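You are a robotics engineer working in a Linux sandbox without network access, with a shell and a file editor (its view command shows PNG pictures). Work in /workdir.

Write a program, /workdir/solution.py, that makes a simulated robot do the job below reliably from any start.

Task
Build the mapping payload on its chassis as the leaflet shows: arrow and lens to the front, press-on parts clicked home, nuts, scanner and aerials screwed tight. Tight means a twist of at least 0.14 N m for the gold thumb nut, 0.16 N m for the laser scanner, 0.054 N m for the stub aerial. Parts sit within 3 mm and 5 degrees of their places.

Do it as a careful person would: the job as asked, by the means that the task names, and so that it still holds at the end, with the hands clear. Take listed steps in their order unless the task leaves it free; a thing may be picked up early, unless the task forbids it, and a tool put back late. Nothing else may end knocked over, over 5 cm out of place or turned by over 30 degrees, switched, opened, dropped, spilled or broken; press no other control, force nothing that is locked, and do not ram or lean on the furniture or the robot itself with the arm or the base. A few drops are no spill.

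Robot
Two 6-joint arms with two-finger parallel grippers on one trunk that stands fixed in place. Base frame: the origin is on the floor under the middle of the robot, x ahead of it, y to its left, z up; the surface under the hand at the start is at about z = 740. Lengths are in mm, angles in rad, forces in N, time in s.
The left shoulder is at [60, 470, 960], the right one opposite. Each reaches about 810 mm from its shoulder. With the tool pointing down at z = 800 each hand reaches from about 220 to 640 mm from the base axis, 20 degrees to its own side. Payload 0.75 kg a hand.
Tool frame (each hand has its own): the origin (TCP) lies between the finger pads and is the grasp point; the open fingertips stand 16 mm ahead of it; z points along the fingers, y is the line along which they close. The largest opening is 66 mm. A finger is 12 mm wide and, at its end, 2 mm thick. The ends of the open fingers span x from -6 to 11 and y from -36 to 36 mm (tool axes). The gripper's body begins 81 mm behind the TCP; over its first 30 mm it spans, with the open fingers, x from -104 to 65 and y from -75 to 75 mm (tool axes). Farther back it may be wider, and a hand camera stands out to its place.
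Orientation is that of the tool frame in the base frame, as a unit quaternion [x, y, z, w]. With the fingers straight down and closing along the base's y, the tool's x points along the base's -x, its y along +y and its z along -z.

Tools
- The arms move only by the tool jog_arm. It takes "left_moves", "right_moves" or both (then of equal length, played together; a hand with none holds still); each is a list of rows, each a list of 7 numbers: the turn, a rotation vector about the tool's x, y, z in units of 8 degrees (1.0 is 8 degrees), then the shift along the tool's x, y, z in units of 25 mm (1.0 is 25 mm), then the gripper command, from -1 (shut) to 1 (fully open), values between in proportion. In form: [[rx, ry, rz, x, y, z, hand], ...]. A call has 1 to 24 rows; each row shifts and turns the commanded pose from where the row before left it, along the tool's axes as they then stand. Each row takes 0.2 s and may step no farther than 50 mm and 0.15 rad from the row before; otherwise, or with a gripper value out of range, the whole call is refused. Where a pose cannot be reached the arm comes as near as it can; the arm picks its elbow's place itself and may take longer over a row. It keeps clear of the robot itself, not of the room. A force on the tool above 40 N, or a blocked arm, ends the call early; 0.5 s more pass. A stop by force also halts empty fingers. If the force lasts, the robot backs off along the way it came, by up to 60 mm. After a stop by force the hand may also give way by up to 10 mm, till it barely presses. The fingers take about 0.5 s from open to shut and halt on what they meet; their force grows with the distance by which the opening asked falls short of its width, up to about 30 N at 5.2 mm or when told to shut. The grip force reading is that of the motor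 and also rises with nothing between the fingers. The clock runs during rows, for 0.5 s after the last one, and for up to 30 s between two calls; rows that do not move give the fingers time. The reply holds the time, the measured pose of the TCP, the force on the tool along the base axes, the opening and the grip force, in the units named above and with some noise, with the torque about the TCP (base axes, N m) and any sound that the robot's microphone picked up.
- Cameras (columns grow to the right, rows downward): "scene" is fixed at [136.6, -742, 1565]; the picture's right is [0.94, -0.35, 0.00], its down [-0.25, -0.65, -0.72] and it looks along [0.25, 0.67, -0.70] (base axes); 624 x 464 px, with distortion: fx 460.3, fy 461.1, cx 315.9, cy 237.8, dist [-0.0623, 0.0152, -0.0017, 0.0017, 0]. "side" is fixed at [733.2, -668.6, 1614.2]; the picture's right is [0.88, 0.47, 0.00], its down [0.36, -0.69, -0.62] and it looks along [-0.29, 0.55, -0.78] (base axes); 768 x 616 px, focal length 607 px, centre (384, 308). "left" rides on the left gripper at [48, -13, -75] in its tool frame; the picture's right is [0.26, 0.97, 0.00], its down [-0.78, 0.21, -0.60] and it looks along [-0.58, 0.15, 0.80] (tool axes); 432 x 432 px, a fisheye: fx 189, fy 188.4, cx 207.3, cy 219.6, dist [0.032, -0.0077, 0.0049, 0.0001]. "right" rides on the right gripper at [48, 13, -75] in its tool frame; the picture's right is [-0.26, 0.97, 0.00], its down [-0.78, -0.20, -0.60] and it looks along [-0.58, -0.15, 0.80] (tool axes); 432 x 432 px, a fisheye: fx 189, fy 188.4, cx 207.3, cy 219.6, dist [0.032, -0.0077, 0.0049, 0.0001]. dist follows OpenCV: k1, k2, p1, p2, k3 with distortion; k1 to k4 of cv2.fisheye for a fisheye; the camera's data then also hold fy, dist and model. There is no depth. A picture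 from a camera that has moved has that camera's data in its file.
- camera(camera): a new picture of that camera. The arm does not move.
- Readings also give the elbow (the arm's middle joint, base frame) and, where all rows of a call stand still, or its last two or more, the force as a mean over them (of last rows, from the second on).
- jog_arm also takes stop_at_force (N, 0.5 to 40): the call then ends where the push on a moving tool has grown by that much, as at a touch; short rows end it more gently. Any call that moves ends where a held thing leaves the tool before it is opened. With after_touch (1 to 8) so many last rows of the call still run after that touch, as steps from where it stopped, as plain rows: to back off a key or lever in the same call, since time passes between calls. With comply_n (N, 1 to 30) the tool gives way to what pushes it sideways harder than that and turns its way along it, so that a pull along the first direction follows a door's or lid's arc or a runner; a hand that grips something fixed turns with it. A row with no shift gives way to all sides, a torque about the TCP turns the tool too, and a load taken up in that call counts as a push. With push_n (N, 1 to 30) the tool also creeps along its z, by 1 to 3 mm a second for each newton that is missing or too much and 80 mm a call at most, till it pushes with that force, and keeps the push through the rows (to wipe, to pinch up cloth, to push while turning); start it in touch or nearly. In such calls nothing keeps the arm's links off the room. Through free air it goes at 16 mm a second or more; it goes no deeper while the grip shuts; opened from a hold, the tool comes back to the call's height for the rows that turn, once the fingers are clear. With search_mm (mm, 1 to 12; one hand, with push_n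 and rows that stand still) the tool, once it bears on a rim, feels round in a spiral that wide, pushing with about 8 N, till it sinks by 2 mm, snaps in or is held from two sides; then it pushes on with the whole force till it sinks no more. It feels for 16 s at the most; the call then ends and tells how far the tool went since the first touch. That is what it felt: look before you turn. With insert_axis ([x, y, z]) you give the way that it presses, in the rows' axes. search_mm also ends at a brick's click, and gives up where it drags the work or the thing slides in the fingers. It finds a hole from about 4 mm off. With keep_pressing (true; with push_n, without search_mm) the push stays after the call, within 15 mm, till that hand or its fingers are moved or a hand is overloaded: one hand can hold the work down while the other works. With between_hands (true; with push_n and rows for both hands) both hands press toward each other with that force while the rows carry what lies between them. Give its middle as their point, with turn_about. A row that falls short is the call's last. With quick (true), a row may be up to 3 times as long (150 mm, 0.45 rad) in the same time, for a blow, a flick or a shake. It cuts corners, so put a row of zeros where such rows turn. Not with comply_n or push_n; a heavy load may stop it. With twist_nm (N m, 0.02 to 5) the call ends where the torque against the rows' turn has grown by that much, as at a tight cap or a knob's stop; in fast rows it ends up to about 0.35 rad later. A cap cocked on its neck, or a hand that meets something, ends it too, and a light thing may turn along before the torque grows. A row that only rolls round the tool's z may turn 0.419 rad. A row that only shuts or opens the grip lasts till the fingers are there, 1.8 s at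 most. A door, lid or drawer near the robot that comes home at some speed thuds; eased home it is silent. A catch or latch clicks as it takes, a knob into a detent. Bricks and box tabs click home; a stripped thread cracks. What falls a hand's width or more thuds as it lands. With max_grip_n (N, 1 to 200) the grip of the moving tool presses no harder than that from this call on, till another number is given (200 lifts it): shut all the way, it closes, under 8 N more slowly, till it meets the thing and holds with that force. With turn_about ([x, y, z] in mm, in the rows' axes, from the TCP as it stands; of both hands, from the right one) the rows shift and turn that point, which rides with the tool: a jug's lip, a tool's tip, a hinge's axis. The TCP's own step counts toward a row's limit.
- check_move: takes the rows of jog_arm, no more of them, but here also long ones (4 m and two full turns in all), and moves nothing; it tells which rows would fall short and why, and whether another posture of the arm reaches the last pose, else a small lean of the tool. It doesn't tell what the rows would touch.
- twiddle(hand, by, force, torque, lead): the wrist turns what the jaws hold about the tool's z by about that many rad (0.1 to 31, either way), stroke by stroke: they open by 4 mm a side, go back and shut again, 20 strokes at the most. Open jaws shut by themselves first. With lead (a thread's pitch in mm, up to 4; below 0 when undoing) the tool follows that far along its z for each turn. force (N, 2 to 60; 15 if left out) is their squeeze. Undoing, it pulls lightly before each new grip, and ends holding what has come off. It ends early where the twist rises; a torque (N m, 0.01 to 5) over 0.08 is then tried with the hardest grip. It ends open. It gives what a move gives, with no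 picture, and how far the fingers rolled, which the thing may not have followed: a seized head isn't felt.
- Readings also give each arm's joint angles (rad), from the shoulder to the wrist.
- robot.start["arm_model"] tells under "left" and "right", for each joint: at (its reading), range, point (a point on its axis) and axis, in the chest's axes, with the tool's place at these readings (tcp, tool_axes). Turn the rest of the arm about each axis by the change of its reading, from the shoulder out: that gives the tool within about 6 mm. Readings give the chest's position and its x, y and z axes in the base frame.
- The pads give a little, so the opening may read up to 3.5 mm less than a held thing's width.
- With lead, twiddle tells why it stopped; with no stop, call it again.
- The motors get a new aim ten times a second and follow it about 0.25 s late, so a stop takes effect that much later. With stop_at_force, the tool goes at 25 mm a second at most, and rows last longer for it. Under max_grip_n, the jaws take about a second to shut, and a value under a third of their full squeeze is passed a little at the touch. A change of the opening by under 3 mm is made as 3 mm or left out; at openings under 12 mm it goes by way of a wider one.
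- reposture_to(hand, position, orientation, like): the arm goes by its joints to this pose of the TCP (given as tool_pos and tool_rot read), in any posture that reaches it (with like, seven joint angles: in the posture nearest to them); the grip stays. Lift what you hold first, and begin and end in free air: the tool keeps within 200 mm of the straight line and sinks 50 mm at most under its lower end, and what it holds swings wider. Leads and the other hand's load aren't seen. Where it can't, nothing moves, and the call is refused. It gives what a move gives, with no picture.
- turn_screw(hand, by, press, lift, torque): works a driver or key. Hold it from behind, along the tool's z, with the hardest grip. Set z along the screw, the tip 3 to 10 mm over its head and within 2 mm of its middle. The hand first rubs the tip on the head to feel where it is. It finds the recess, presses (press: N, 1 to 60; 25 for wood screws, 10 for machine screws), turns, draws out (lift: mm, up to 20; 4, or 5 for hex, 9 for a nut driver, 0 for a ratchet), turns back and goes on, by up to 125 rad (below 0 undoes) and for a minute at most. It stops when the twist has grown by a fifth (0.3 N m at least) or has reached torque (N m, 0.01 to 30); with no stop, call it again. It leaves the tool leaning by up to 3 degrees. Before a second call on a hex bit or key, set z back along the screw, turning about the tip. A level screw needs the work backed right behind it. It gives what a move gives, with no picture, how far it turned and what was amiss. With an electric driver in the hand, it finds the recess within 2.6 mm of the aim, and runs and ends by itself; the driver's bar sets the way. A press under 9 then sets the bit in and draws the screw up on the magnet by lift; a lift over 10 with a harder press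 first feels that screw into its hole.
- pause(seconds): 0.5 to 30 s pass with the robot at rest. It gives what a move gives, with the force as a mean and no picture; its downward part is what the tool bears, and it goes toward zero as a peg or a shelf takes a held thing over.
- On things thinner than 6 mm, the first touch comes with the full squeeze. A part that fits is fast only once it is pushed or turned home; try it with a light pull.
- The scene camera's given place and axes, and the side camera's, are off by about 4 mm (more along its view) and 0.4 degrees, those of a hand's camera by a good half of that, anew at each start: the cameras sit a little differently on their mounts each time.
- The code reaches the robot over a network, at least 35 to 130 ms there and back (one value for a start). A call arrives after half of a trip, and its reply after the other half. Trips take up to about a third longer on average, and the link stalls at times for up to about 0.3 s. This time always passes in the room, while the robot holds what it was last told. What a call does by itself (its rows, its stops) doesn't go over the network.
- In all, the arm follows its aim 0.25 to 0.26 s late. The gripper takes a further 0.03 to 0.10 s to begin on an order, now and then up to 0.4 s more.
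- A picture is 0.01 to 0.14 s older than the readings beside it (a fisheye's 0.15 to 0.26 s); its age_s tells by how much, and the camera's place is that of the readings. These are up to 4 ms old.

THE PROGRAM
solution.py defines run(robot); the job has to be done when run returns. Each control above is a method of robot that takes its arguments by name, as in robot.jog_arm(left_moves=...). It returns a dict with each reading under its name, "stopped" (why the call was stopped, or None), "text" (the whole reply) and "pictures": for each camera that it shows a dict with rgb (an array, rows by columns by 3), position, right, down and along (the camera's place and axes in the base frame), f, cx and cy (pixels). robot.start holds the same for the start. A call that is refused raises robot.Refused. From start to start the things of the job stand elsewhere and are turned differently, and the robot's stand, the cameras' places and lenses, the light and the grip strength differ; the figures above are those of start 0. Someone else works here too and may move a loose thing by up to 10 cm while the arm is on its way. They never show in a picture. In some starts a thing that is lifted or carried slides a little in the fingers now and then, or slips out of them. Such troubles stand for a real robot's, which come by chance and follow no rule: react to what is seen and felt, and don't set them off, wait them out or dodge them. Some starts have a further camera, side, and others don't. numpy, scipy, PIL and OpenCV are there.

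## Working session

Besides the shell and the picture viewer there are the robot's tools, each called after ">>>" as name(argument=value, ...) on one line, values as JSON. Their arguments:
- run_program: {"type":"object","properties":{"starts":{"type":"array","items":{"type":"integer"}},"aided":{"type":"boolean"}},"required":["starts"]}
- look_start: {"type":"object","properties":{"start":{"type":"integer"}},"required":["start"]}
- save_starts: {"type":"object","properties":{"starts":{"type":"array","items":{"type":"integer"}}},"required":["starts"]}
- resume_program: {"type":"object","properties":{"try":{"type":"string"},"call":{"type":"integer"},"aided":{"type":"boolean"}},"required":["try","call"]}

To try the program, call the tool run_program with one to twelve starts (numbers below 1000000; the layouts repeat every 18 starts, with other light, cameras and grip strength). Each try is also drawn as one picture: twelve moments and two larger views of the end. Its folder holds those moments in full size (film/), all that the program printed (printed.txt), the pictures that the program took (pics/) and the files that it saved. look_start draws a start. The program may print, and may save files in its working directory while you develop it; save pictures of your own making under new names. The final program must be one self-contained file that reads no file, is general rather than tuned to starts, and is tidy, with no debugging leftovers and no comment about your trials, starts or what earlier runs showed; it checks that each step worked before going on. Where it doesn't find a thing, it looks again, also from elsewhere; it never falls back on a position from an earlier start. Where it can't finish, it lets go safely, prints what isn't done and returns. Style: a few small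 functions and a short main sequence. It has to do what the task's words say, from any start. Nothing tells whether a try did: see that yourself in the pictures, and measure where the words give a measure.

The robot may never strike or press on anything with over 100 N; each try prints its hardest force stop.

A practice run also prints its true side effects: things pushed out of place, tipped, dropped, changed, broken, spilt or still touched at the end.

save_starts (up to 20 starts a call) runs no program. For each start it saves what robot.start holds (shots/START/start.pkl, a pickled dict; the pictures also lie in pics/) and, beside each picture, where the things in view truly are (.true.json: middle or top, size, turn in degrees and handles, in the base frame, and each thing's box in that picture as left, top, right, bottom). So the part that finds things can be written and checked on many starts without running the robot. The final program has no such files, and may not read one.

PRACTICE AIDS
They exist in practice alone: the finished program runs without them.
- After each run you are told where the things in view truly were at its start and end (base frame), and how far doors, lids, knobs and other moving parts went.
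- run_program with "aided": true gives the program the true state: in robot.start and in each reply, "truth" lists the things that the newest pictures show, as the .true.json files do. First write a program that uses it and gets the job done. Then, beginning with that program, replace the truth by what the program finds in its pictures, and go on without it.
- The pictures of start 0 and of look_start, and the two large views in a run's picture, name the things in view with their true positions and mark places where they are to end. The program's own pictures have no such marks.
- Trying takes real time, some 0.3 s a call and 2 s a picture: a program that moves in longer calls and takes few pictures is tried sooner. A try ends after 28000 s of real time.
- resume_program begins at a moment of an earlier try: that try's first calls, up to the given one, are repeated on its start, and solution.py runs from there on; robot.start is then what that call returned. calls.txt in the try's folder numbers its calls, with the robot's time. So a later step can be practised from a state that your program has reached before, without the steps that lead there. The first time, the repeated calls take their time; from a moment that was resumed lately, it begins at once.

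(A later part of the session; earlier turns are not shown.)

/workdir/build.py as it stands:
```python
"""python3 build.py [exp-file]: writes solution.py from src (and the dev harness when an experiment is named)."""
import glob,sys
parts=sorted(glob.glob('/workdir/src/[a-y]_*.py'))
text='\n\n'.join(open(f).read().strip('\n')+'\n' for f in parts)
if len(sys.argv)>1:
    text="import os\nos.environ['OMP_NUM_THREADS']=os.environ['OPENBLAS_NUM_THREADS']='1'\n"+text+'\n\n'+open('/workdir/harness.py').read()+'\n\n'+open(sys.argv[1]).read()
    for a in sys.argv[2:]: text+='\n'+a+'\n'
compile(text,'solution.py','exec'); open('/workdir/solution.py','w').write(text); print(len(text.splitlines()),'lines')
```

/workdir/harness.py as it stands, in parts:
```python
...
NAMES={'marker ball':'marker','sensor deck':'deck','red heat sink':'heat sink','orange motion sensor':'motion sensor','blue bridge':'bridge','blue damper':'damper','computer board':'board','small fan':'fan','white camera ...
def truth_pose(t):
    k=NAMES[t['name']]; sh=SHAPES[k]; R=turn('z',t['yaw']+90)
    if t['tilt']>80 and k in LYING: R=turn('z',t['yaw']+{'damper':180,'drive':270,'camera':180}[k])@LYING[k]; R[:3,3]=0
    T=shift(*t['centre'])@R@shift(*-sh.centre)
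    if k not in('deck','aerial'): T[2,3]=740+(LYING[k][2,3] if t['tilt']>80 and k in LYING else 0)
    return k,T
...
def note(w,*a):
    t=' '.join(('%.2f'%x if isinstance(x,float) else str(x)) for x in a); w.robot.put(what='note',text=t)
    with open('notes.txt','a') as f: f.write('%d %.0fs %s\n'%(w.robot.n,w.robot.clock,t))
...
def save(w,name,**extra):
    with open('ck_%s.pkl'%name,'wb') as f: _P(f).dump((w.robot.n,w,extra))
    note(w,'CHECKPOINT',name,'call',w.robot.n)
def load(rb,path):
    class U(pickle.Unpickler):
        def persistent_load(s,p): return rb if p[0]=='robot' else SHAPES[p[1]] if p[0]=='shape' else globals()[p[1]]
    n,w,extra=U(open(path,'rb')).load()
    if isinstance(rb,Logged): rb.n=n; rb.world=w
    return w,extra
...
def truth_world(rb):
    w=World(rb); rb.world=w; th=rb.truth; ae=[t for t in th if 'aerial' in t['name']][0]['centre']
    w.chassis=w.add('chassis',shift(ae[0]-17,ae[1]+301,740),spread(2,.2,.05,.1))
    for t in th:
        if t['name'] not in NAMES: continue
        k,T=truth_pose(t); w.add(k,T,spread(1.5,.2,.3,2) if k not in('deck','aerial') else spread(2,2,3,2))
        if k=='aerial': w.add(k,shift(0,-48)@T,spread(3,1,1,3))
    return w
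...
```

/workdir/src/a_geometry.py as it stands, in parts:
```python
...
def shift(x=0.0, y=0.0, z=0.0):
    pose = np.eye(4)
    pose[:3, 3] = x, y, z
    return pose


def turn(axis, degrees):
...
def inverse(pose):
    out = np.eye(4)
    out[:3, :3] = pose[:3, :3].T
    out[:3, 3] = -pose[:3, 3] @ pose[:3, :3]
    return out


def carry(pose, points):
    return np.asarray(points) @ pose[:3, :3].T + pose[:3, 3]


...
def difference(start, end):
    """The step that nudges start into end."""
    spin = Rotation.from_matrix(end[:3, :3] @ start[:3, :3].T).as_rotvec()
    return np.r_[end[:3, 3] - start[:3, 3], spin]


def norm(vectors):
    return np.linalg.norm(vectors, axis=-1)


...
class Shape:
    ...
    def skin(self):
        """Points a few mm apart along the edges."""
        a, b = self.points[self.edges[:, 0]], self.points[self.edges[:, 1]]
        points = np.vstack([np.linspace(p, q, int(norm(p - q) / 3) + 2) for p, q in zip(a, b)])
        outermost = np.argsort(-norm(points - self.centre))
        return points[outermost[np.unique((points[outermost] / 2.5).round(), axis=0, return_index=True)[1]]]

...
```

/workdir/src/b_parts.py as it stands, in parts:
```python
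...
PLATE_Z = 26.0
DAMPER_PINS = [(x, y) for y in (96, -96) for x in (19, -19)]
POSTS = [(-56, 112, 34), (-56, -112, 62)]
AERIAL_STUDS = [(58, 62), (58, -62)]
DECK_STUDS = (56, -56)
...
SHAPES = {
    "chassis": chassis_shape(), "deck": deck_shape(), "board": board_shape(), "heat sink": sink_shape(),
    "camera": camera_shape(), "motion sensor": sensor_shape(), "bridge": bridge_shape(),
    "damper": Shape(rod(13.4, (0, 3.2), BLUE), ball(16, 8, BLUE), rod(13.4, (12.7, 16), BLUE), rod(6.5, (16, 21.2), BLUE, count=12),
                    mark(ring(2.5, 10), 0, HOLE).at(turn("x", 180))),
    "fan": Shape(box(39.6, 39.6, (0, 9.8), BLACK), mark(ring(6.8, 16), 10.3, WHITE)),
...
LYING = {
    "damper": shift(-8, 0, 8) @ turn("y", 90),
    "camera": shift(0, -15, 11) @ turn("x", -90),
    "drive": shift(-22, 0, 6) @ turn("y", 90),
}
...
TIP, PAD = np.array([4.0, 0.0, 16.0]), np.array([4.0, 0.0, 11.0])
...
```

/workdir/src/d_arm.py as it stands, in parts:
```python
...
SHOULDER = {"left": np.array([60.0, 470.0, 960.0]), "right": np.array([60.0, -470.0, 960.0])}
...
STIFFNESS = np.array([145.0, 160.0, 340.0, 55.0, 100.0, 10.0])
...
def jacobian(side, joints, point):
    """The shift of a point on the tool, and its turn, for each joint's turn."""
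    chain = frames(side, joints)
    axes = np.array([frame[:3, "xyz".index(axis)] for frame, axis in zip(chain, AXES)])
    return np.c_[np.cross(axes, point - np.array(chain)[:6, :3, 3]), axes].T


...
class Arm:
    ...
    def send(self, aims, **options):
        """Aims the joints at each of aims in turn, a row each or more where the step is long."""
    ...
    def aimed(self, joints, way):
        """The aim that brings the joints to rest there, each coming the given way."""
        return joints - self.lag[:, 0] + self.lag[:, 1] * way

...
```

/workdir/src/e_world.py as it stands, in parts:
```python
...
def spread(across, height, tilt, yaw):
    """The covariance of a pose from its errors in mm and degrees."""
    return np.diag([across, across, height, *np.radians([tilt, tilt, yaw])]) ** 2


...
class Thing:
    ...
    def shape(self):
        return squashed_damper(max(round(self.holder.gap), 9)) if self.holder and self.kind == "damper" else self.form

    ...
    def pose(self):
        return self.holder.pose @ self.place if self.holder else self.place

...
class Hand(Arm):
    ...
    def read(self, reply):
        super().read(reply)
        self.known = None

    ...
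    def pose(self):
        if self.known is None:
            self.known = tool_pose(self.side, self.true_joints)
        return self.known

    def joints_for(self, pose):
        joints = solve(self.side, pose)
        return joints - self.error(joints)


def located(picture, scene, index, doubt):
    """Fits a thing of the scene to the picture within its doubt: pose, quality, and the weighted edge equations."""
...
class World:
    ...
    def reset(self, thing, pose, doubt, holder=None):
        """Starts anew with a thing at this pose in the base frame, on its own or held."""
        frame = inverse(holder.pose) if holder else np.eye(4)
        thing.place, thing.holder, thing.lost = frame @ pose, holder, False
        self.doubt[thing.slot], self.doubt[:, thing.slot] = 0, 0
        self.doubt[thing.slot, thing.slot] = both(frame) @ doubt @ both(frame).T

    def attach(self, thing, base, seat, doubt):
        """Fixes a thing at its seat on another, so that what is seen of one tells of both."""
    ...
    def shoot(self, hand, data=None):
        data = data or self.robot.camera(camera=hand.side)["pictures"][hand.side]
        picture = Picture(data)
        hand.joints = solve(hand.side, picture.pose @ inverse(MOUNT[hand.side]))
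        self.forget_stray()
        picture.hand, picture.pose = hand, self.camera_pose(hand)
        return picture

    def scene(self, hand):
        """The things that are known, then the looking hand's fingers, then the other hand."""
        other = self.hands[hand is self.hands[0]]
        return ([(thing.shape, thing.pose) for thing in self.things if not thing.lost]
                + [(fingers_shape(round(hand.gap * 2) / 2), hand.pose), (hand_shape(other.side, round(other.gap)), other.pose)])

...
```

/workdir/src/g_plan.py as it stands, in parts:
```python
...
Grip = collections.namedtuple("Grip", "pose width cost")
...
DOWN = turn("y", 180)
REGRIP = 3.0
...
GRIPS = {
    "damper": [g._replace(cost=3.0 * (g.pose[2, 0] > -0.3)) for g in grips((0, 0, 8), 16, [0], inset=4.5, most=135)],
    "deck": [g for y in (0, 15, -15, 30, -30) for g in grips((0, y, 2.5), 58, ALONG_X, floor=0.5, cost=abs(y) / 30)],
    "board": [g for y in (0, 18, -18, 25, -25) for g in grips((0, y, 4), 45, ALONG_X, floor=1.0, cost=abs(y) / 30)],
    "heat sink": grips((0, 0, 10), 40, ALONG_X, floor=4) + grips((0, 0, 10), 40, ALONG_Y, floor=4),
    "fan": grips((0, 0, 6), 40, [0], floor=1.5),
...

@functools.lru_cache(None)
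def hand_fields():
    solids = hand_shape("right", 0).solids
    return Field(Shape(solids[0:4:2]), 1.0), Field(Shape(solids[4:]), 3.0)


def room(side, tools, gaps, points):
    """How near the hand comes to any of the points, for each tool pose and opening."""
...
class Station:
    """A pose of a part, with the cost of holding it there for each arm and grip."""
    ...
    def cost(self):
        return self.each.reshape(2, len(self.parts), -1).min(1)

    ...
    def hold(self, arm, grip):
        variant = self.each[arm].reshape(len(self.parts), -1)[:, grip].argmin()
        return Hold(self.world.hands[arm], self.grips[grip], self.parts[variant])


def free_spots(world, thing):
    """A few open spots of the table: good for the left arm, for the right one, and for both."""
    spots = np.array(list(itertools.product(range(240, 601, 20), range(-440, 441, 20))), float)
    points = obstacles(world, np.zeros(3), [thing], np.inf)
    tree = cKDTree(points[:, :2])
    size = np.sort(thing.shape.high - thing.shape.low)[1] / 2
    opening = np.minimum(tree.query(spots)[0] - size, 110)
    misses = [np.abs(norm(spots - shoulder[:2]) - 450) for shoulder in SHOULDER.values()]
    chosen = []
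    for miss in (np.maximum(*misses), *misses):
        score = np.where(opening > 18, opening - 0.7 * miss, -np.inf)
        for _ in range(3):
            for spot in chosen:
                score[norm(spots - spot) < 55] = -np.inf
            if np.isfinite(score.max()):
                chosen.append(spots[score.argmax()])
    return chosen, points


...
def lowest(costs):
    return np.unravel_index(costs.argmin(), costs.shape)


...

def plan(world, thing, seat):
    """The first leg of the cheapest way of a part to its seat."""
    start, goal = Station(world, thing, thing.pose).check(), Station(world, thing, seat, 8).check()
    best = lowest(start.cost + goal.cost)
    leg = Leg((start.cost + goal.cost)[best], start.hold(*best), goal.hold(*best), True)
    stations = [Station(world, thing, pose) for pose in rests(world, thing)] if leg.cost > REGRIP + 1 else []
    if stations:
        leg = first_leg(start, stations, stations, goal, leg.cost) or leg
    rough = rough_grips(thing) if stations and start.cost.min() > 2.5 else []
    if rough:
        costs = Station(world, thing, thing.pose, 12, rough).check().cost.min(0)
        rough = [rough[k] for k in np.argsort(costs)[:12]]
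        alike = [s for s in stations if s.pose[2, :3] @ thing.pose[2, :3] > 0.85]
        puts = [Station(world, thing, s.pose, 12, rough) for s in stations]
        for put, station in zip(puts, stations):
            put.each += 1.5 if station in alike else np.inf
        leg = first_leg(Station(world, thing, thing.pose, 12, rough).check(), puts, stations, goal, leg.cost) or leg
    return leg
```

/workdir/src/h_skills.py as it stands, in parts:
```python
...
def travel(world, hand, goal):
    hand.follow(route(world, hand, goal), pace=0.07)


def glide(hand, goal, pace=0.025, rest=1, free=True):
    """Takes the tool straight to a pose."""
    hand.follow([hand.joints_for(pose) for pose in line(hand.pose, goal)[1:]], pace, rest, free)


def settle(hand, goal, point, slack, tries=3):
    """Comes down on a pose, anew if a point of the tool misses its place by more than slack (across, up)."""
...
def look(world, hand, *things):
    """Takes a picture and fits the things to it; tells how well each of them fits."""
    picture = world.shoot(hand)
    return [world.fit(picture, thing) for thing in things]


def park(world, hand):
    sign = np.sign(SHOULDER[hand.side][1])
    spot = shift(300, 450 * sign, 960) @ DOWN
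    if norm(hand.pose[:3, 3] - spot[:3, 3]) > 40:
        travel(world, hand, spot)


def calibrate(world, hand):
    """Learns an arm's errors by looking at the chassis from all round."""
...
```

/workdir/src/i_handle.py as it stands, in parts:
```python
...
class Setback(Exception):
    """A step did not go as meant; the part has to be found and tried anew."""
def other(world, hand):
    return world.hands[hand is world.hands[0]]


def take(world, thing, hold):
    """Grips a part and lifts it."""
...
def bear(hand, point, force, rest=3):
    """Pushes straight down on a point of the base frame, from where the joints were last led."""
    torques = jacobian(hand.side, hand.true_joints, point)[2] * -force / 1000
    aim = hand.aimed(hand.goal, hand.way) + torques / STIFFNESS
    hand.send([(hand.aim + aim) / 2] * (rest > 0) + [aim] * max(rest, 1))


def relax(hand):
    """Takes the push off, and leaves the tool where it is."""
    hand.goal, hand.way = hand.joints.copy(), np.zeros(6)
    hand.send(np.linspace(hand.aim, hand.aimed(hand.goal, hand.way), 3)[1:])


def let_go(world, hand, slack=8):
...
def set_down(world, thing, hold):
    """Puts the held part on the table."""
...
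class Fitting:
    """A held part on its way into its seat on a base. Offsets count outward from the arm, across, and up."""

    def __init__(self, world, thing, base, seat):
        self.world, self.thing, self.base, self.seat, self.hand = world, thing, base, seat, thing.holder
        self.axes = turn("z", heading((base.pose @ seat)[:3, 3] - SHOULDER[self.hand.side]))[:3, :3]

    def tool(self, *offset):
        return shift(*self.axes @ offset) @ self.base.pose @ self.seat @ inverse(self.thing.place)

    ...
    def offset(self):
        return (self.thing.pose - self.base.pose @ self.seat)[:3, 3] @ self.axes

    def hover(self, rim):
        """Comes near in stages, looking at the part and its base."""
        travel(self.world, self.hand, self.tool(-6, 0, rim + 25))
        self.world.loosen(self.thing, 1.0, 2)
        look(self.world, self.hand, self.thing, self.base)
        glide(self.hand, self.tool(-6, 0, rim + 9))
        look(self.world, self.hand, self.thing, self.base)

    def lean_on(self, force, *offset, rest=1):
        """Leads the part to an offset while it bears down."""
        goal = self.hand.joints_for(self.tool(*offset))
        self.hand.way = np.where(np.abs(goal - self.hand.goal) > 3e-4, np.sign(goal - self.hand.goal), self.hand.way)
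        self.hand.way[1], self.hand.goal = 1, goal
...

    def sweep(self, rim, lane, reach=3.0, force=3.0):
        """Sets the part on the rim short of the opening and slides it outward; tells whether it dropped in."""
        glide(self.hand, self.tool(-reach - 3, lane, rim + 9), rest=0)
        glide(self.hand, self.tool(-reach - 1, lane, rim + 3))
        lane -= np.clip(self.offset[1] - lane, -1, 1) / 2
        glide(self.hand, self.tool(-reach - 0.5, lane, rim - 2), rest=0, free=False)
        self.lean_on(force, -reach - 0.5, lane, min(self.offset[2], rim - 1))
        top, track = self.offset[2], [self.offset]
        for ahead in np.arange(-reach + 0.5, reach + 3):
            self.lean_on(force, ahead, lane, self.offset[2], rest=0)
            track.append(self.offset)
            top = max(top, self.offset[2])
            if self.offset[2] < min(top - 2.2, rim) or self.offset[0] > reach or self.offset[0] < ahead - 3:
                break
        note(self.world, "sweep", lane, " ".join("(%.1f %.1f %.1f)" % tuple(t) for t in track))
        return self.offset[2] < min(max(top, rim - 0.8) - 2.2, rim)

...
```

View /workdir/v/leaflet.png

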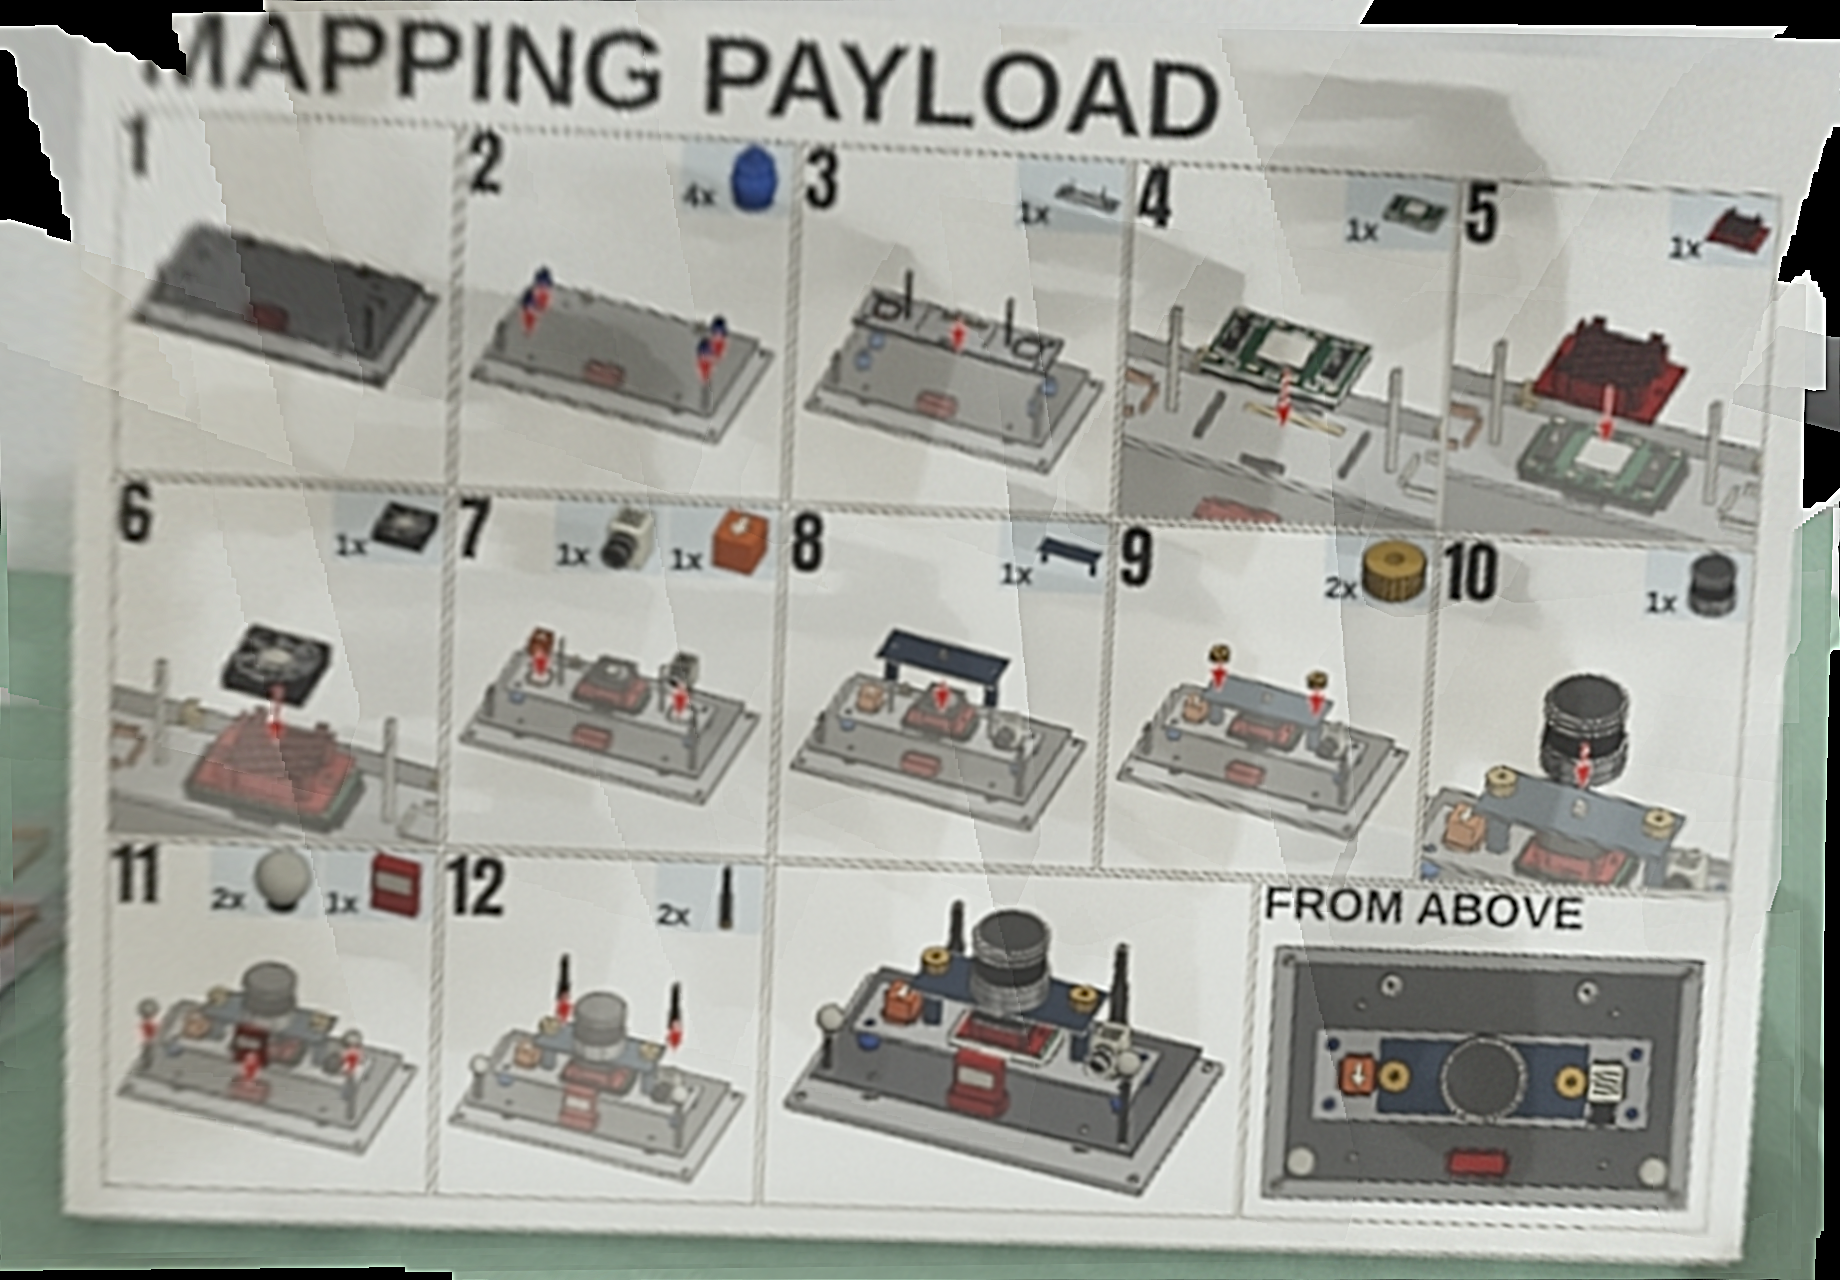

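```bash
cd /workdir && cat e6.py dev.py show.py lg.py && cat runs/023_start13/notes.txt | cut -c1-260 && ls runs | tail -8
```

```text
def experiment(rb):
    w,ex=load(rb,CK); x=[t for t in w.things if t.holder][0]; h=x.holder; base=[t for t in w.things if t.kind==BASE][0]
    f=Fitting(w,x,base,ex['var']); f.hover(RIM)
    for lane in LANES:
        before=x.place.copy(); ok=f.sweep(RIM,lane)
        glide(h,f.tool(*f.offset[:2],RIM+10),rest=0,free=False); w.loosen(x,.5,3); q=look(w,h,x)
        note(w,ok,q[0],difference(before,x.place)*[1,1,1,57,57,57],h.gap,h.sounds)
BASE='chassis'; RIM=5.8; LANES=(0,0,1,-1,2,-2,3,-3,1,0)
"""Loads the source parts into one namespace for offline work."""
import os,glob,pickle,json,sys,time
os.environ['OMP_NUM_THREADS']=os.environ['OPENBLAS_NUM_THREADS']='1'
for _f in sorted(glob.glob('/workdir/src/[a-y]_*.py')): exec(compile(open(_f).read(),_f,'exec'))
np.set_printoptions(precision=2,suppress=True,linewidth=200)
from plot import grid,panel
def overlay(pic,items,T,half,n=400,raw=False,label=''):
    """items: list of (points in base, colour)"""
    eye=pic.pose[:3,3]; z=np.array(T,float)-eye; d=norm(z); z/=d; x=np.cross(z,UP)
    if norm(x)<.2: x=-pic.pose[:3,0]-z*(z@-pic.pose[:3,0])
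    x=unit(x); y=np.cross(z,x); f=n/2/half*d
    g=(np.stack(np.meshgrid(np.arange(n),np.arange(n)),-1)-n/2+.5)/f
    uv=pic.project(eye+100*(z+g[...,:1]*x+g[...,1:]*y)).astype(np.float32)
    im=cv2.remap(pic.rgb,uv,None,cv2.INTER_CUBIC); im=(255*np.clip(im/255,0,1)**.75).astype(np.uint8)[...,::-1].copy()
    for P,col in items:
        if not len(P): continue
        q=(np.asarray(P)-eye)@np.c_[x,y,z]; q=q[q[:,2]>1]; u=q[:,:2]/q[:,2:]*f+n/2-.5
        for a in u[np.abs(u).max(1)<5000]: cv2.circle(im,(int(round(a[0]*16)),int(round(a[1]*16))),12,col,-1,cv2.LINE_AA,4)
    cv2.putText(im,str(label),(3,14),0,.45,(0,255,255)); return im
def raw(pic,items=(),k=2,label=''):
    im=cv2.resize((255*np.clip(pic.rgb/255,0,1)**.75).astype(np.uint8)[...,::-1].copy(),None,fx=k,fy=k,interpolation=cv2.INTER_CUBIC)
    for P,col in items:
        if len(P):
            for a in (pic.project(np.asarray(P))+.5)*k-.5: cv2.circle(im,(int(round(a[0]*16)),int(round(a[1]*16))),12,col,-1,cv2.LINE_AA,4)
    cv2.putText(im,str(label),(3,14),0,.45,(0,255,255)); return im
exec(compile(open('/workdir/harness.py').read(),'harness.py','exec'))
def readlog(run):
    run=run if os.path.exists(run) else sorted(glob.glob('/workdir/runs/%s*'%run))[0]
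    out=[]; f=open(run+'/log.pkl','rb')
    while True:
        try: out.append(pickle.load(f))
        except EOFError: return out
def shapeof(k): return SHAPES.get(k)
def fitview(log,i,half=None,n=330,bare=False):
    """overlay of fit record i: red = before, green = after"""
    r=log[i]; c=[x for x in log[:i] if x['what']=='camera'][-1]; pic=Picture(c['reply']['pictures'][r['side']])
    items=[]
    for col,cam,T in (((0,0,255),r['cam0'],r['before']),((0,255,0),r['cam'],r['after'])):
        sc=[(shapeof(k),p) for k,p in r['things'] if shapeof(k)]+[(fingers_shape(round(r['gap']*2)/2),r['tool'])]
        ix=r['index'] if r['index']>=0 else len(sc)-1
        if r['index']>=0: ix=sum(1 for k,p in r['things'][:ix] if shapeof(k))
        sc[ix]=(sc[ix][0],T); pic.pose=cam; e=Edges(pic,sc,ix,200)
        items.append((carry(r['cam']@inverse(cam)@T,e.points),col))
    sh=sc[ix][0]
    return overlay(pic,[] if bare else items,carry(r['after'],sh.centre),half or sh.radius*1.25+6,n,label='%d %s q%.2f s%.0f'%(r['n'],r['kind'],r['q'] or 0,r['surprise']))
"""show.py run [kind] [from] [to] [bare]: overlays of the fits"""
from dev import *
a=sys.argv; log=readlog(a[1]); kind=a[2] if len(a)>2 else ''; lo=int(a[3]) if len(a)>3 else 0; hi=int(a[4]) if len(a)>4 else 10**9
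ix=[i for i,r in enumerate(log) if r['what']=='fit' and any(k in r['kind'] for k in kind.split(',')) and lo<=r['n']<=hi]
ix=[ix[k] for k in thinned(len(ix),12)]
grid([fitview(log,i,bare=len(a)>5) for i in ix],4); print(len(ix))
from dev import *
import sys
log=readlog(sys.argv[1]); lo,hi=int(sys.argv[2]),int(sys.argv[3]); s=sys.argv[4]
for r in log:
    if lo<=r['n']<=hi and r['what'] in('jog_arm','pause','twiddle','reposture_to'):
        p=r['reply']; rows=r['args'].get(s+'_moves',[])
        print(r['n'],r['what'],len(rows),'%.1f'%p['clock'],np.array(p[s+'_tool_pos']),'gap',p[s+'_finger_gap'],'ff',p[s+'_finger_force'],np.array(p[s+'_force']),p.get('heard') or '',p['stopped'] or '')
160 274s sweep 0.40 (-2.4 -0.2 5.7) (-2.4 0.5 5.0) (-2.3 0.3 2.3)
162 275s True 0.45 [ 0.19  0.   -0.49 -0.21  0.33  0.31] 14.40 ['snap']
171 284s sweep 0.22 (-2.8 0.7 3.8) (-2.5 0.6 2.4) (-1.8 0.6 2.5) (-1.7 0.9 2.6) (-1.6 0.8 2.5) (-1.6 0.8 2.4)
173 286s True 0.44 [ 0.15 -0.03 -0.31  0.1  -0.28  0.1 ] 14.40 ['snap']
179 293s sweep 1.50 (-3.3 1.0 5.9) (-3.3 1.0 5.0) (-3.1 1.2 2.7)
181 294s True 0.43 [ 0.11  0.03 -0.17 -0.07 -0.39  0.19] 14.40 ['snap']
192 306s sweep -0.50 (-2.1 -1.3 7.1) (-1.9 -1.3 7.2) (-1.7 -1.2 7.1) (-0.6 -1.1 7.1) (0.1 -1.0 7.1) (0.8 -1.1 7.3) (2.5 -1.0 6.9) (3.1 -1.0 7.0)
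194 307s False 0.44 [ 0.14 -0.01 -0.15  0.18  0.92  0.11] 14.40 ['snap']
203 317s sweep 2.34 (-3.3 1.6 4.2) (-2.6 1.6 2.5) (-2.4 1.6 2.4) (-2.0 1.6 2.2) (-1.9 1.5 2.1) (-1.9 1.5 2.1)
205 318s True 0.45 [ 0.11 -0.01 -0.21 -0.09  0.9   0.07] 14.40 ['snap']
217 330s sweep -2.38 (-1.2 -1.1 7.3) (-1.3 -1.2 7.3) (-1.3 -1.1 7.3) (-1.3 -1.2 7.3) (-0.4 -1.3 7.3) (0.8 -1.3 7.4) (1.9 -1.3 7.1) (2.4 -1.4 7.2) (3.1 -1.6 7.2)
219 332s False 0.43 [ 0.04 -0.04 -0.19  0.19  0.13 -0.05] 14.40 ['snap']
224 338s sweep 3.28 (-2.9 2.6 5.8) (-3.6 1.8 2.7)
226 339s True 0.47 [ 0.13  0.   -0.08  0.1   0.19  0.06] 14.40 ['snap']
239 352s sweep -3.07 (-2.7 -2.2 7.3) (-2.8 -2.3 7.3) (-2.6 -2.3 7.3) (-2.5 -2.3 7.2) (-1.2 -2.4 7.3) (-0.8 -2.5 7.4) (0.5 -2.4 7.4) (2.0 -2.4 7.4) (2.8 -2.3 7.4) (3.2 -2.5 7.2)
241 353s False 0.43 [-0.04 -0.02 -0.12  0.22 -0.19  0.02] 14.40 ['snap']
250 363s sweep 1.50 (-3.7 1.8 3.6) (-3.2 2.0 2.4) (-2.7 2.0 2.2) (-2.6 2.0 2.2) (-2.2 2.1 2.2) (-2.7 1.9 1.1)
252 365s True 0.45 [ 0.13  0.02 -0.23  0.14  0.6   0.22] 14.40 ['snap', 'snap']
262 375s sweep -0.50 (-1.1 1.7 7.5) (-1.0 1.6 7.6) (-0.9 1.6 7.6) (-0.8 1.7 7.6) (0.9 1.4 7.6) (2.9 1.0 7.7) (3.0 1.0 7.7)
264 377s False 0.45 [ 0.05  0.01 -0.01 -0.2   0.31  0.25] 14.40 ['snap', 'snap', 'pop']
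019_start7
020_start15
020_start6
021_start13
021_start6
022_start13
022_start6
023_start13
```

```bash
cd /workdir && grep -l "search_mm\|push_n" *.py runs/*/calls.txt 2>/dev/null; grep -h "search_mm\|push_n" e*.py | cut -c1-220; ls runs; cat runs/022_start6/notes.txt | sed -n '/step4/,$p' | cut -c1-170
```

```text
e1.py
    h.send([h.aim]*2,push_n=20,search_mm=4,insert_axis=axis.tolist()); note(w,said(h),h.force)
002_start1
003_start0
004_start5
005_start5
005_start6
005_start8
006_start10
006_start17
006_start6
007_start10
007_start17
008_start17
009_start17
010_start6
011_start6
012_start6
013_start17
013_start6
014_start6
015_start6
016_start6
017_start6
018_start6
018_start7
019_start7
020_start15
020_start6
021_start13
021_start6
022_start13
022_start6
023_start13
263 440s CHECKPOINT step4 call 263
263 440s PLAN deck 1.64 left True [ 0.    0.17 -0.98] [ 0.   -0.17 -0.98] [ 0.   -0.98  0.17]
275 461s take deck left miss [ 0.61 -0.58  1.03] gap 57.50 of 58
277 462s held 0.57 [ 0.73  0.09  0.18 -0.14 -0.11 -0.02] gap 57.50
277 462s CHECKPOINT held4 call 277
280 473s look 0.57 0.54 [ 0.03  0.05  0.06 -0.01 -0.19  0.  ] gap 57.50
282 475s look 0.58 0.54 [-0.    0.    0.03 -0.01 -0.03  0.  ] gap 57.50
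284 476s doubt [0.15 0.18 0.23 0.12 0.13 0.07]
287 480s probe [0. 0.] [ 1.61 -1.67  7.17 -0.51 -0.32  0.18] [-5.89  7.98  7.99] 0.00 ['snap']
291 485s probe [0. 0.] [ 0.19 -0.07  5.75  0.04  0.03 -0.06] [-8.26 10.84 10.38] 0.04 ['snap']
295 490s probe [0. 0.] [0.28 0.38 5.26 0.01 0.01 0.11] [-6.89  8.7  10.61] 0.27 ['snap']
303 500s probe [0. 0.] [-0.12  0.26  0.38  0.31  0.18  0.12] [-8.89 10.13  7.66] 0.72 ['snap']
307 505s probe [-0.5  0. ] [-0.87  1.12  0.27  0.29  0.29  0.21] [-7.8   9.4   8.93] 0.97 ['snap']
308 506s press 6 [-0.9   0.93  0.2   0.27  0.4   0.12] [-8.33 10.47 13.54] [] 
309 508s press 9 [-0.74  0.85 -0.99  0.21  0.36  0.27] [-0.34  0.49 16.8 ] [] 
310 509s press 12 [-0.95  0.82 -2.31  0.21  0.37  0.34] [ 2.42 -3.05 20.54] [] 
311 511s press 15 [-0.87  0.74 -2.85  0.22  0.34  0.17] [-6.97  8.45 21.82] [] 
312 512s press 18 [-0.96  0.81 -3.97  0.28  0.4   0.17] [ 1.21 -1.45 25.3 ] [] 
313 514s press 21 [-0.88  0.8  -5.26  0.43  0.42  0.21] [-6.8   9.08 26.37] [] 
317 518s CHECKPOINT loose4 call 317
318 518s loose 0.55 0.62 [-0.1   0.39  0.82  0.07  0.01 -0.04]
327 535s push 6 left [  0.77 -48.7   53.55  -6.48  -4.48  -2.13] [-0.4  0.9  1.5] [] stopped in row 5 (left hand): the force on the tool passed its limit at 44 N (the rea
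341 560s push 6 right [ 1.22 -0.06  5.06  0.27 -0.18  0.04] [-2.63 -4.96 23.58] [] 
342 561s push 9 right [ 1.29  0.01  5.01  0.27 -0.36  0.01] [-5.12 -6.03 27.86] [] 
343 563s push 12 right [ 1.31 -0.02  4.93  0.2  -0.42  0.09] [-3.38 -4.68 29.51] [] 
344 564s push 15 right [ 1.46 -0.01  4.8   0.31 -0.39 -0.03] [-1.52 -3.29 34.34] [] 
345 566s push 18 right [ 1.38 -0.14  4.79  0.38 -0.33 -0.12] [-7.16 -7.44 36.02] [] 
346 567s push 21 right [ 3.64 -0.51  5.62  0.72 -0.58 -0.29] [-6.37 -7.89 38.37] [] stopped in row 4 (right hand): the force on the tool passed its limit at 43 N (the rea
349 570s built False 0.55 0.51 [-0.13  0.4   0.7   0.17  0.05 -0.02]
349 570s CHECKPOINT step5 call 349
349 570s PLAN board 2.71 right True [ 0.24  0.08 -0.97] [-0.    0.26 -0.97] [ 0.   -0.97 -0.26]
357 581s take board right miss [ 0.62 -0.3   0.41] gap 44.20 of 45
359 583s held 0.65 [-0.27 -0.23 -0.06 -0.25  0.    0.24] gap 44.20
359 583s CHECKPOINT held5 call 359
361 588s look 0.62 0.61 [-0.03 -0.02  0.24  0.06 -0.05 -0.01] gap 44.20
363 590s look 0.61 0.61 [ 0.02 -0.    0.   -0.03 -0.01  0.01] gap 44.20
365 591s doubt [0.16 0.35 0.32 0.25 0.31 0.17]
370 598s probe [0. 0.] [ 0.55 -0.3   2.09  0.18 -0.04  0.08] [2.2  2.65 9.45] 0.93 []
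371 599s press 6 [ 0.76 -0.18  1.68  0.24 -0.11  0.05] [ 3.6   4.37 13.56] [] 
372 601s press 9 [ 0.69 -0.09  0.75  0.3  -0.05 -0.03] [ 4.19  5.74 15.38] ['snap'] 
377 605s built True 0.60 0.65 [ 0.03  0.26  0.84  0.21 -0.03  0.05]
377 605s CHECKPOINT end call 377
```

```bash
cd /workdir && python3 - <<'EOF'
import re
p='src/i_handle.py'; s=open(p).read()
i=s.index('    def sweep(self')
s=s[:i]+'''    def sweep(self, lane, reach, force=3.0):
        """Sets the part on the rim short of the opening and slides it outward; tells whether it went in."""
        rim, hand = self.rim, self.hand
        glide(hand, self.tool(-reach - 3, lane, rim + 9), rest=0)
        glide(hand, self.tool(-reach - 1, lane, rim + 3))
        lane -= np.clip(self.offset[1] - lane, -1, 1) / 2
        glide(hand, self.tool(-reach - 0.5, lane, rim - 2), rest=0, free=False)
        self.lean_on(force, -reach - 0.5, lane, min(self.offset[2], rim - 1))
        track = [self.offset]
        for ahead in np.arange(-reach + 0.5, reach + 4):
            self.top = max(self.top, self.offset[2])
            blocked = self.offset[0] < ahead - 4.5 and self.offset[2] < rim - 0.5
            if hand.sounds or blocked or self.offset[2] < min(self.top - 2.2, rim) or self.offset[0] > reach:
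                break
            self.lean_on(force, ahead, lane, self.offset[2], rest=0)
            track.append(self.offset)
        note(self.world, "sweep", lane, " ".join("(%.1f %.1f %.1f)" % tuple(t) for t in track), hand.sounds)
        return bool(hand.sounds) or blocked or self.offset[2] < min(self.top - 2.2, rim)

    def enter(self):
        self.hover()
        self.hand.sounds.clear()
        for lane, reach in [(0, 2.5), (1.8, 3), (-1.8, 3), (0.6, 4.5), (-0.6, 4.5), (3.4, 4), (-3.4, 4)]:
            if self.sweep(lane, reach):
                return
            glide(self.hand, self.tool(*self.offset[:2], self.rim + 10), rest=0, free=False)
        raise Setback(f"the {self.thing.kind} does not go in")

    def sink(self):
        """Follows the part down as far as it goes under a light push."""
        hand = self.hand
        while self.offset[2] > 2.5 and not hand.sounds:
            height = self.offset[2]
            glide(hand, self.tool(*self.offset[:2], max(height - 8, 1)), rest=0, free=False)
            bear(hand, self.thing.pose[:3, 3], 3)
            note(self.world, "sink", self.offset, hand.force)
            if self.offset[2] > height - 1:
                break
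        hand.goal = hand.joints.copy()


def force_home(world, hand, point, most):
    """Pushes down on a point harder and harder till something snaps."""
    start = hand.pose
    for force in range(6, most + 1, 3):
        if hand.sounds or hand.reply["stopped"] or norm(hand.force) > 33:
            break
        bear(hand, point, force)
        note(world, "push", force, difference(start, hand.pose) * [1, 1, 1, 57, 57, 57], hand.force, hand.sounds, (hand.reply["stopped"] or "")[:60])
    return "snap" in hand.sounds


def pokes(thing, spot):
    """Tool poses that set the lowest corner of the shut fingertips on a spot of a part."""
    out = [Grip(shift(*spot) @ turn("z", azimuth) @ turn("y", lean) @ DOWN @ shift(*-TIP + [np.clip(lean / 3, -4.6, 4.6), 0, 0]), 0, 0)
           for azimuth in ALL_ROUND for lean in range(-60, 61, 5)]
    return clear_of(out, thing.shape.skin[thing.shape.skin[:, 2] > spot[2] + 1], 0, 2.5)


def push_on(world, thing, spot, most=33):
    """Presses on a spot of a part with the shut fingertips; tells whether it snapped."""
    station = Station(world, thing, thing.pose, 0, pokes(thing, spot)).check()
    if not np.isfinite(station.cost.min()):
        return False
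    hand, grip, _ = station.hold(*lowest(station.cost))
    park(world, other(world, hand))
    hand.opening = 0
    travel(world, hand, shift(z=20) @ thing.pose @ grip.pose)
    look(world, hand, thing)
    settle(hand, shift(z=3) @ thing.pose @ grip.pose, TIP, (1.2, 2.0))
    hand.sounds.clear()
    glide(hand, shift(z=-1) @ thing.pose @ grip.pose, rest=0, free=False)
    snapped = force_home(world, hand, carry(thing.pose, spot), most)
    relax(hand)
    glide(hand, shift(z=25) @ hand.pose)
    return snapped
'''
s=s.replace('''    def __init__(self, world, thing, base, seat):
        self.world, self.thing, self.base, self.seat, self.hand = world, thing, base, seat, thing.holder
''','''    def __init__(self, world, thing, base, seat, rim):
        self.world, self.thing, self.base, self.seat, self.hand = world, thing, base, seat, thing.holder
        self.rim, self.top = rim, rim - 0.8
''').replace('''    def hover(self, rim):''','''    def hover(self):''').replace('rim + 25))','self.rim + 25))').replace('''self.tool(-6, 0, rim + 9))''','''self.tool(-6, 0, self.rim + 9))''')
open(p,'w').write(s)

p='src/g_plan.py'; s=open(p).read()
s=s.replace('''@functools.lru_cache(None)
def firm_grips(kind):
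    """The grips of a kind that keep clear of the part itself."""
    poses, widths, _ = (np.array(column) for column in zip(*GRIPS[kind]))
    clear = np.minimum(*(room(side, poses, widths + 6, SHAPES[kind].skin) for side in SHOULDER)) > 1
    return list(itertools.compress(GRIPS[kind], clear))
''','''def clear_of(some, points, slack, least):
    """Those of some grips that keep clear of points on the part itself."""
    poses, widths, _ = (np.array(column) for column in zip(*some))
    return list(itertools.compress(some, np.minimum(*(room(side, poses, widths + slack, points) for side in SHOULDER)) > least))


@functools.lru_cache(None)
def firm_grips(kind):
    return clear_of(GRIPS[kind], SHAPES[kind].skin, 6, 1)
''')
s=s.replace('''def free_spots(''','''class Turning(Station):
    """The seat of a threaded part: a grip is the better there, the longer the clockwise stroke that it allows."""

    def check(self):
        each = super().check().each.reshape(2, len(self.parts), -1)
        strokes = np.arange(2, 17)
        worst = np.maximum.accumulate([np.roll(each, k, axis=1) for k in range(17)])[strokes]
        totals = worst + 16 / strokes[:, None, None, None]
        self.each, self.strokes = totals.min(0).reshape(2, -1), 15 * strokes[totals.argmin(0)]
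        return self

    def stroke(self, arm, grip):
        return self.strokes[arm, :, grip][self.each[arm].reshape(len(self.parts), -1)[:, grip].argmin()]


def free_spots(''')
s=s.replace('''def plan(world, thing, seat):
    """The first leg of the cheapest way of a part to its seat."""
    start, goal = Station(world, thing, thing.pose).check(), Station(world, thing, seat, 8).check()
''','''def plan(world, thing, goal):
    """The first leg of the cheapest way of a part to its seat."""
    start = Station(world, thing, thing.pose).check()
''')
s=s.replace("if leg.cost > REGRIP + 1 else []","if leg.cost > REGRIP + goal.cost.min() + 0.5 else []")
open(p,'w').write(s)
EOF
cat t3.py
```

```text
from dev import *
class R:
    def reposture_to(s,**k): return s.start
def truth_of(s):
    th={}
    for f in glob.glob(f'/workdir/shots/{s}/pics/*.true.json'):
        for t in listed(json.load(open(f))): th[t['name'],tuple(t['centre'])]=t
    return [t for t in th.values() if t['name'] in NAMES]
ZD=PLATE_Z+16; ZT=ZD+3
SEATS=[('damper',shift(x,y,PLATE_Z)) for x,y in DAMPER_PINS]+[('deck',shift(z=ZD)),('board',shift(z=ZT)),('heat sink',shift(z=ZT+9.3)),('fan',shift(z=ZT+22.7)),('camera',shift(0,-78,ZT)),('motion sensor',shift(0,79,ZT)),
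 ('bridge',shift(z=ZT))]+[('nut',shift(0,y,ZT+46)) for y in DECK_STUDS]+[('scanner',shift(z=ZT+46))]+[('marker',shift(x,y,PLATE_Z+h)) for x,y,h in POSTS]+[('drive',shift(-54,0,PLATE_Z))]+[('aerial',shift(x,y,PLATE_Z+3.7)) for x,y in AERIAL_STUDS]
def world_of(s):
    rb=R(); rb.start=pickle.load(open(f'shots/{s}/start.pkl','rb')); rb.truth=truth_of(s); w=truth_world(rb)
    for y in (-480,-530): w.add('marker',shift(260,y,740),spread(3,.3,.3,3))
    return w,w.chassis
def lean(T): return np.degrees(np.arccos(-T[2,2]))*np.sign(T[2,0])
if __name__=='__main__':
  for s in map(int,sys.argv[1:]):
    w,ch=world_of(s); t0=time.time(); out=[]
    for k,seat in SEATS:
        c=[t for t in w.things if t.kind==k and not t.built]
        if not c: continue
        x=min(c,key=lambda t:norm(t.centre-(ch.pose@seat)[:3,3])); g=Station(w,x,ch.pose@seat,8).check(); txt=k[:6]+':'; st=Station(w,x,x.pose,14).check()
        for _ in range(4):
            c,a,b,done=plan(w,x,g.pose)
            txt+='%s%.0f>%.0f'%(a.hand.side[0],lean(a.part@a.grip.pose),lean(b.part@b.grip.pose))+('(%.1f)'%c if done else ',')
            x.place=b.part
            if done: break
        x.place=ch.pose@seat; x.built=True
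        if c>3.5 or txt.count(',')>1 or st.cost.min()>2.5: out.append(txt+('[take %.1f put %.1f]'%(st.cost.min(),g.cost.min())))
    print(s,'%.0fs'%(time.time()-t0),ch.pose[:2,3],' '.join(out))
```

```bash
cd /workdir && cat > src/j_screw.py <<'EOF'
# ----------------------------------------------------------------------------
# Screwing: strokes about the upright axis of the thread, with the tool leaning as need be
# ----------------------------------------------------------------------------

def about(point, degrees):
    return shift(*point) @ turn("z", degrees) @ shift(*-point)


def swing(hand, tool, pivot, start, end, force=0.0, **options):
    """Turns a tool pose about an upright axis from one angle to another, bearing down with a force."""
    steps = int(abs(end - start) / 6) + 2
    path = [hand.joints_for(about(pivot, angle) @ tool) for angle in start + (end - start) * (1 - np.cos(np.linspace(0, np.pi, steps + 1))) / 2]
    aims = []
    for before, joints in zip(path, path[1:]):
        hand.way = np.clip((joints - before) / 0.002, -1, 1)
        aims.append(hand.aimed(joints, hand.way) - force / 1000 * jacobian(hand.side, joints, pivot)[2] / STIFFNESS)
    hand.goal = path[-1]
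    hand.send(aims, **options)
EOF
cat > e7.py <<'EOF'
def refind(w,h,x):
    glide(h,shift(z=80)@h.pose); w.shoot(h)
    c=[truth_pose(t)[1] for t in w.robot.truth if NAMES.get(t['name'])==x.kind]
    c=[T for T in c if all(norm(T[:3,3]-t.pose[:3,3])>15 for t in w.things if t is not x and t.kind==x.kind)]
    if c: w.reset(x,min(c,key=lambda T:norm(T[:3,3]-x.pose[:3,3])),spread(3,.2,.3,3))
    if x.kind=='damper':
        pic=w.shoot(h); c0=x.centre; sc=w.scene(h); ix=w.things.index(x); best=[]
        for a in range(0,360,30):
            sc[ix]=(x.shape,shift(*c0[:2],740)@turn('z',a)@shift(-2.6)@LYING['damper']); best.append(located(pic,sc,ix,spread(3,.2,.3,10)) or (None,0))
        w.reset(x,max(best,key=lambda b:b[1])[0],spread(3,.2,.3,3))
    note(w,'REFIND',x.kind,len(c),x.pose[:3,3])
JOB=[('damper','chassis',shift(x,y,PLATE_Z),6) for x,y in DAMPER_PINS]+[('deck','chassis',shift(z=PLATE_Z+16),5.5),('board','deck',shift(z=3),4.6),('heat sink','board',shift(z=9.3),6.7),('fan','heat sink',shift(z=13.3),4),
 ('camera','deck',shift(0,-78,3),4.5),('motion sensor','deck',shift(0,79,3),4.5),('bridge','deck',shift(z=3),58.6)]+[('nut','bridge',shift(0,y,45.5),13) for y in DECK_STUDS]+[('scanner','bridge',shift(z=45.5),7.5)]+\
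 [('marker','chassis',shift(x,y,PLATE_Z+h),4.5) for x,y,h in POSTS]+[('drive','chassis',shift(-54,0,PLATE_Z),11.7)]+[('aerial','chassis',shift(x,y,PLATE_Z+3.7),7.3) for x,y in AERIAL_STUDS]
SPOTS={'damper':[(0,0,21.2)],'deck':[(0,0,3)],'board':[(0,0,9.3)],'heat sink':[(0,0,13.3)],'fan':[(0,0,10.3)],'camera':[(0,0,29.6)],'motion sensor':[(0,0,19.5)],'marker':[(0,0,21)],'drive':[(0,0,43.7)]}
THREADED=('nut','scanner','aerial')
D=np.array([1,1,1,57.3,57.3,57.3])
def truly(w,x):
    c=[t for t in w.robot.truth if NAMES.get(t['name'])==x.kind]
    if not c: return ''
    t=min(c,key=lambda t:norm(np.array(t['centre'])-x.centre)); return 'TRUE %s yaw %s tilt %s'%(t['centre'],t['yaw'],t['tilt'])
def screw(w,x,f,goal,b,strokes):
    h=f.hand; arm=w.hands.index(h); sweep=goal.stroke(arm,[g is b.grip for g in goal.grips].index(True))
    pivot=x.pose[:3,3].copy(); tool=h.pose; width=h.gap
    note(w,'SCREW sweep',sweep,'offset',f.offset)
    for k in range(strokes):
        for a,c in ((0,-sweep/2),(-sweep/2,-sweep)):
            swing(h,tool,pivot,a,c,3 if k==0 else 0.5)
            note(w,'stroke',k,difference(about(pivot,c)@tool,h.pose)*D,'lag',(h.joints-h.aim)*1e3,'T',h.torque,'F',h.force,h.gap,h.sounds,(h.reply['stopped'] or '')[:50])
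        h.grip(width+9)
        if k==0:
            w.attach(x,f.base,shift(z=f.offset[2])@f.seat,spread(.3,2,.5,.1)); h.load=None
        swing(h,tool,pivot,-sweep,0)
        w.doubt[x.slot.start+2,x.slot.start+2]+=.25
        q=look(w,h,x,f.base); note(w,'  look',*q,f.offset,truly(w,x))
        if k%3==0: save(w,'screw_%s_%d'%(x.kind,k),tool=tool,pivot=pivot,sweep=sweep,width=width)
        if 'crack' in str(h.sounds) or k==strokes-1: break
        h.grip(0)
    glide(h,shift(z=60)@h.pose)
def build(w,i,kind,base,seat,rim):
    base=[t for t in w.things if t.kind==base][0]
    x=min([t for t in w.things if t.kind==kind and not t.built],key=lambda t:norm(t.centre-(base.pose@seat)[:3,3]))
    goal=(Turning if kind in THREADED else Station)(w,x,base.pose@seat,8).check()
    for leg in range(6):
        c,a,b,done=plan(w,x,goal); h=a.hand
        note(w,'PLAN',kind,c,h.side,done,(a.part@a.grip.pose)[:3,2],(b.part@b.grip.pose)[:3,2],(b.part@b.grip.pose)[:3,0])
        if not np.isfinite(c): return False
        try: take(w,x,a)
        except Setback:
            refind(w,h,x); continue
        if done: break
        set_down(w,x,b)
    var=seat@inverse(goal.pose)@b.part
    save(w,'held%d'%i,var=var)
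    f=Fitting(w,x,base,var,rim); f.enter(); f.sink()
    if kind in THREADED:
        look(w,h,x,base); save(w,'on%d'%i,var=var); screw(w,x,f,goal,b,STROKES); x.built=True; return True
    ok=force_home(w,h,x.pose[:3,3],15); look(w,h,x,base); note(w,'pressed',f.offset,truly(w,x))
    let_go(w,h); w.attach(x,base,var,spread(.5,.7,.5,.5)); x.built=True
    if not ok:
        save(w,'loose%d'%i); note(w,'loose',*look(w,h,base,x),difference(base.pose@var,x.pose)*D,truly(w,x))
        for spot in SPOTS.get(kind,[]): ok=push_on(w,x,spot) or ok
    note(w,'built',ok,*look(w,h,base,x),difference(base.pose@var,x.pose)*D,truly(w,x))
    return ok or i>3
def experiment(rb):
    resumed=rb.start['clock']>0
    if resumed: w,ex=load(rb,CK); exec(PRE)
    else:
        w=truth_world(rb)
        for h in w.hands: park(w,h)
        for h in w.hands:
            calibrate(w,h); park(w,h); note(w,h.side,h.errors[:6]*1e3,h.errors[18:21])
    for i in (STEPS if resumed else FRESH):
        save(w,'step%d'%i)
        if not build(w,i,*JOB[i]): break
    save(w,'end')
    for h in w.hands:
        if not h.load: park(w,h)
CK=None; STEPS=FRESH=[]; PRE=''; STROKES=14
EOF
python3 build.py e7.py "CK='/workdir/runs/022_start6/ck_loose4.pkl'" "PRE='x=[t for t in w.things if t.kind==\"deck\"][0]; ok=push_on(w,x,(0,0,3)); note(w,ok,*look(w,w.hands[0],x),truly(w,x))'" "STEPS=range(5,12)" "FRESH=[18,16]"
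```

```text
1624 lines
```

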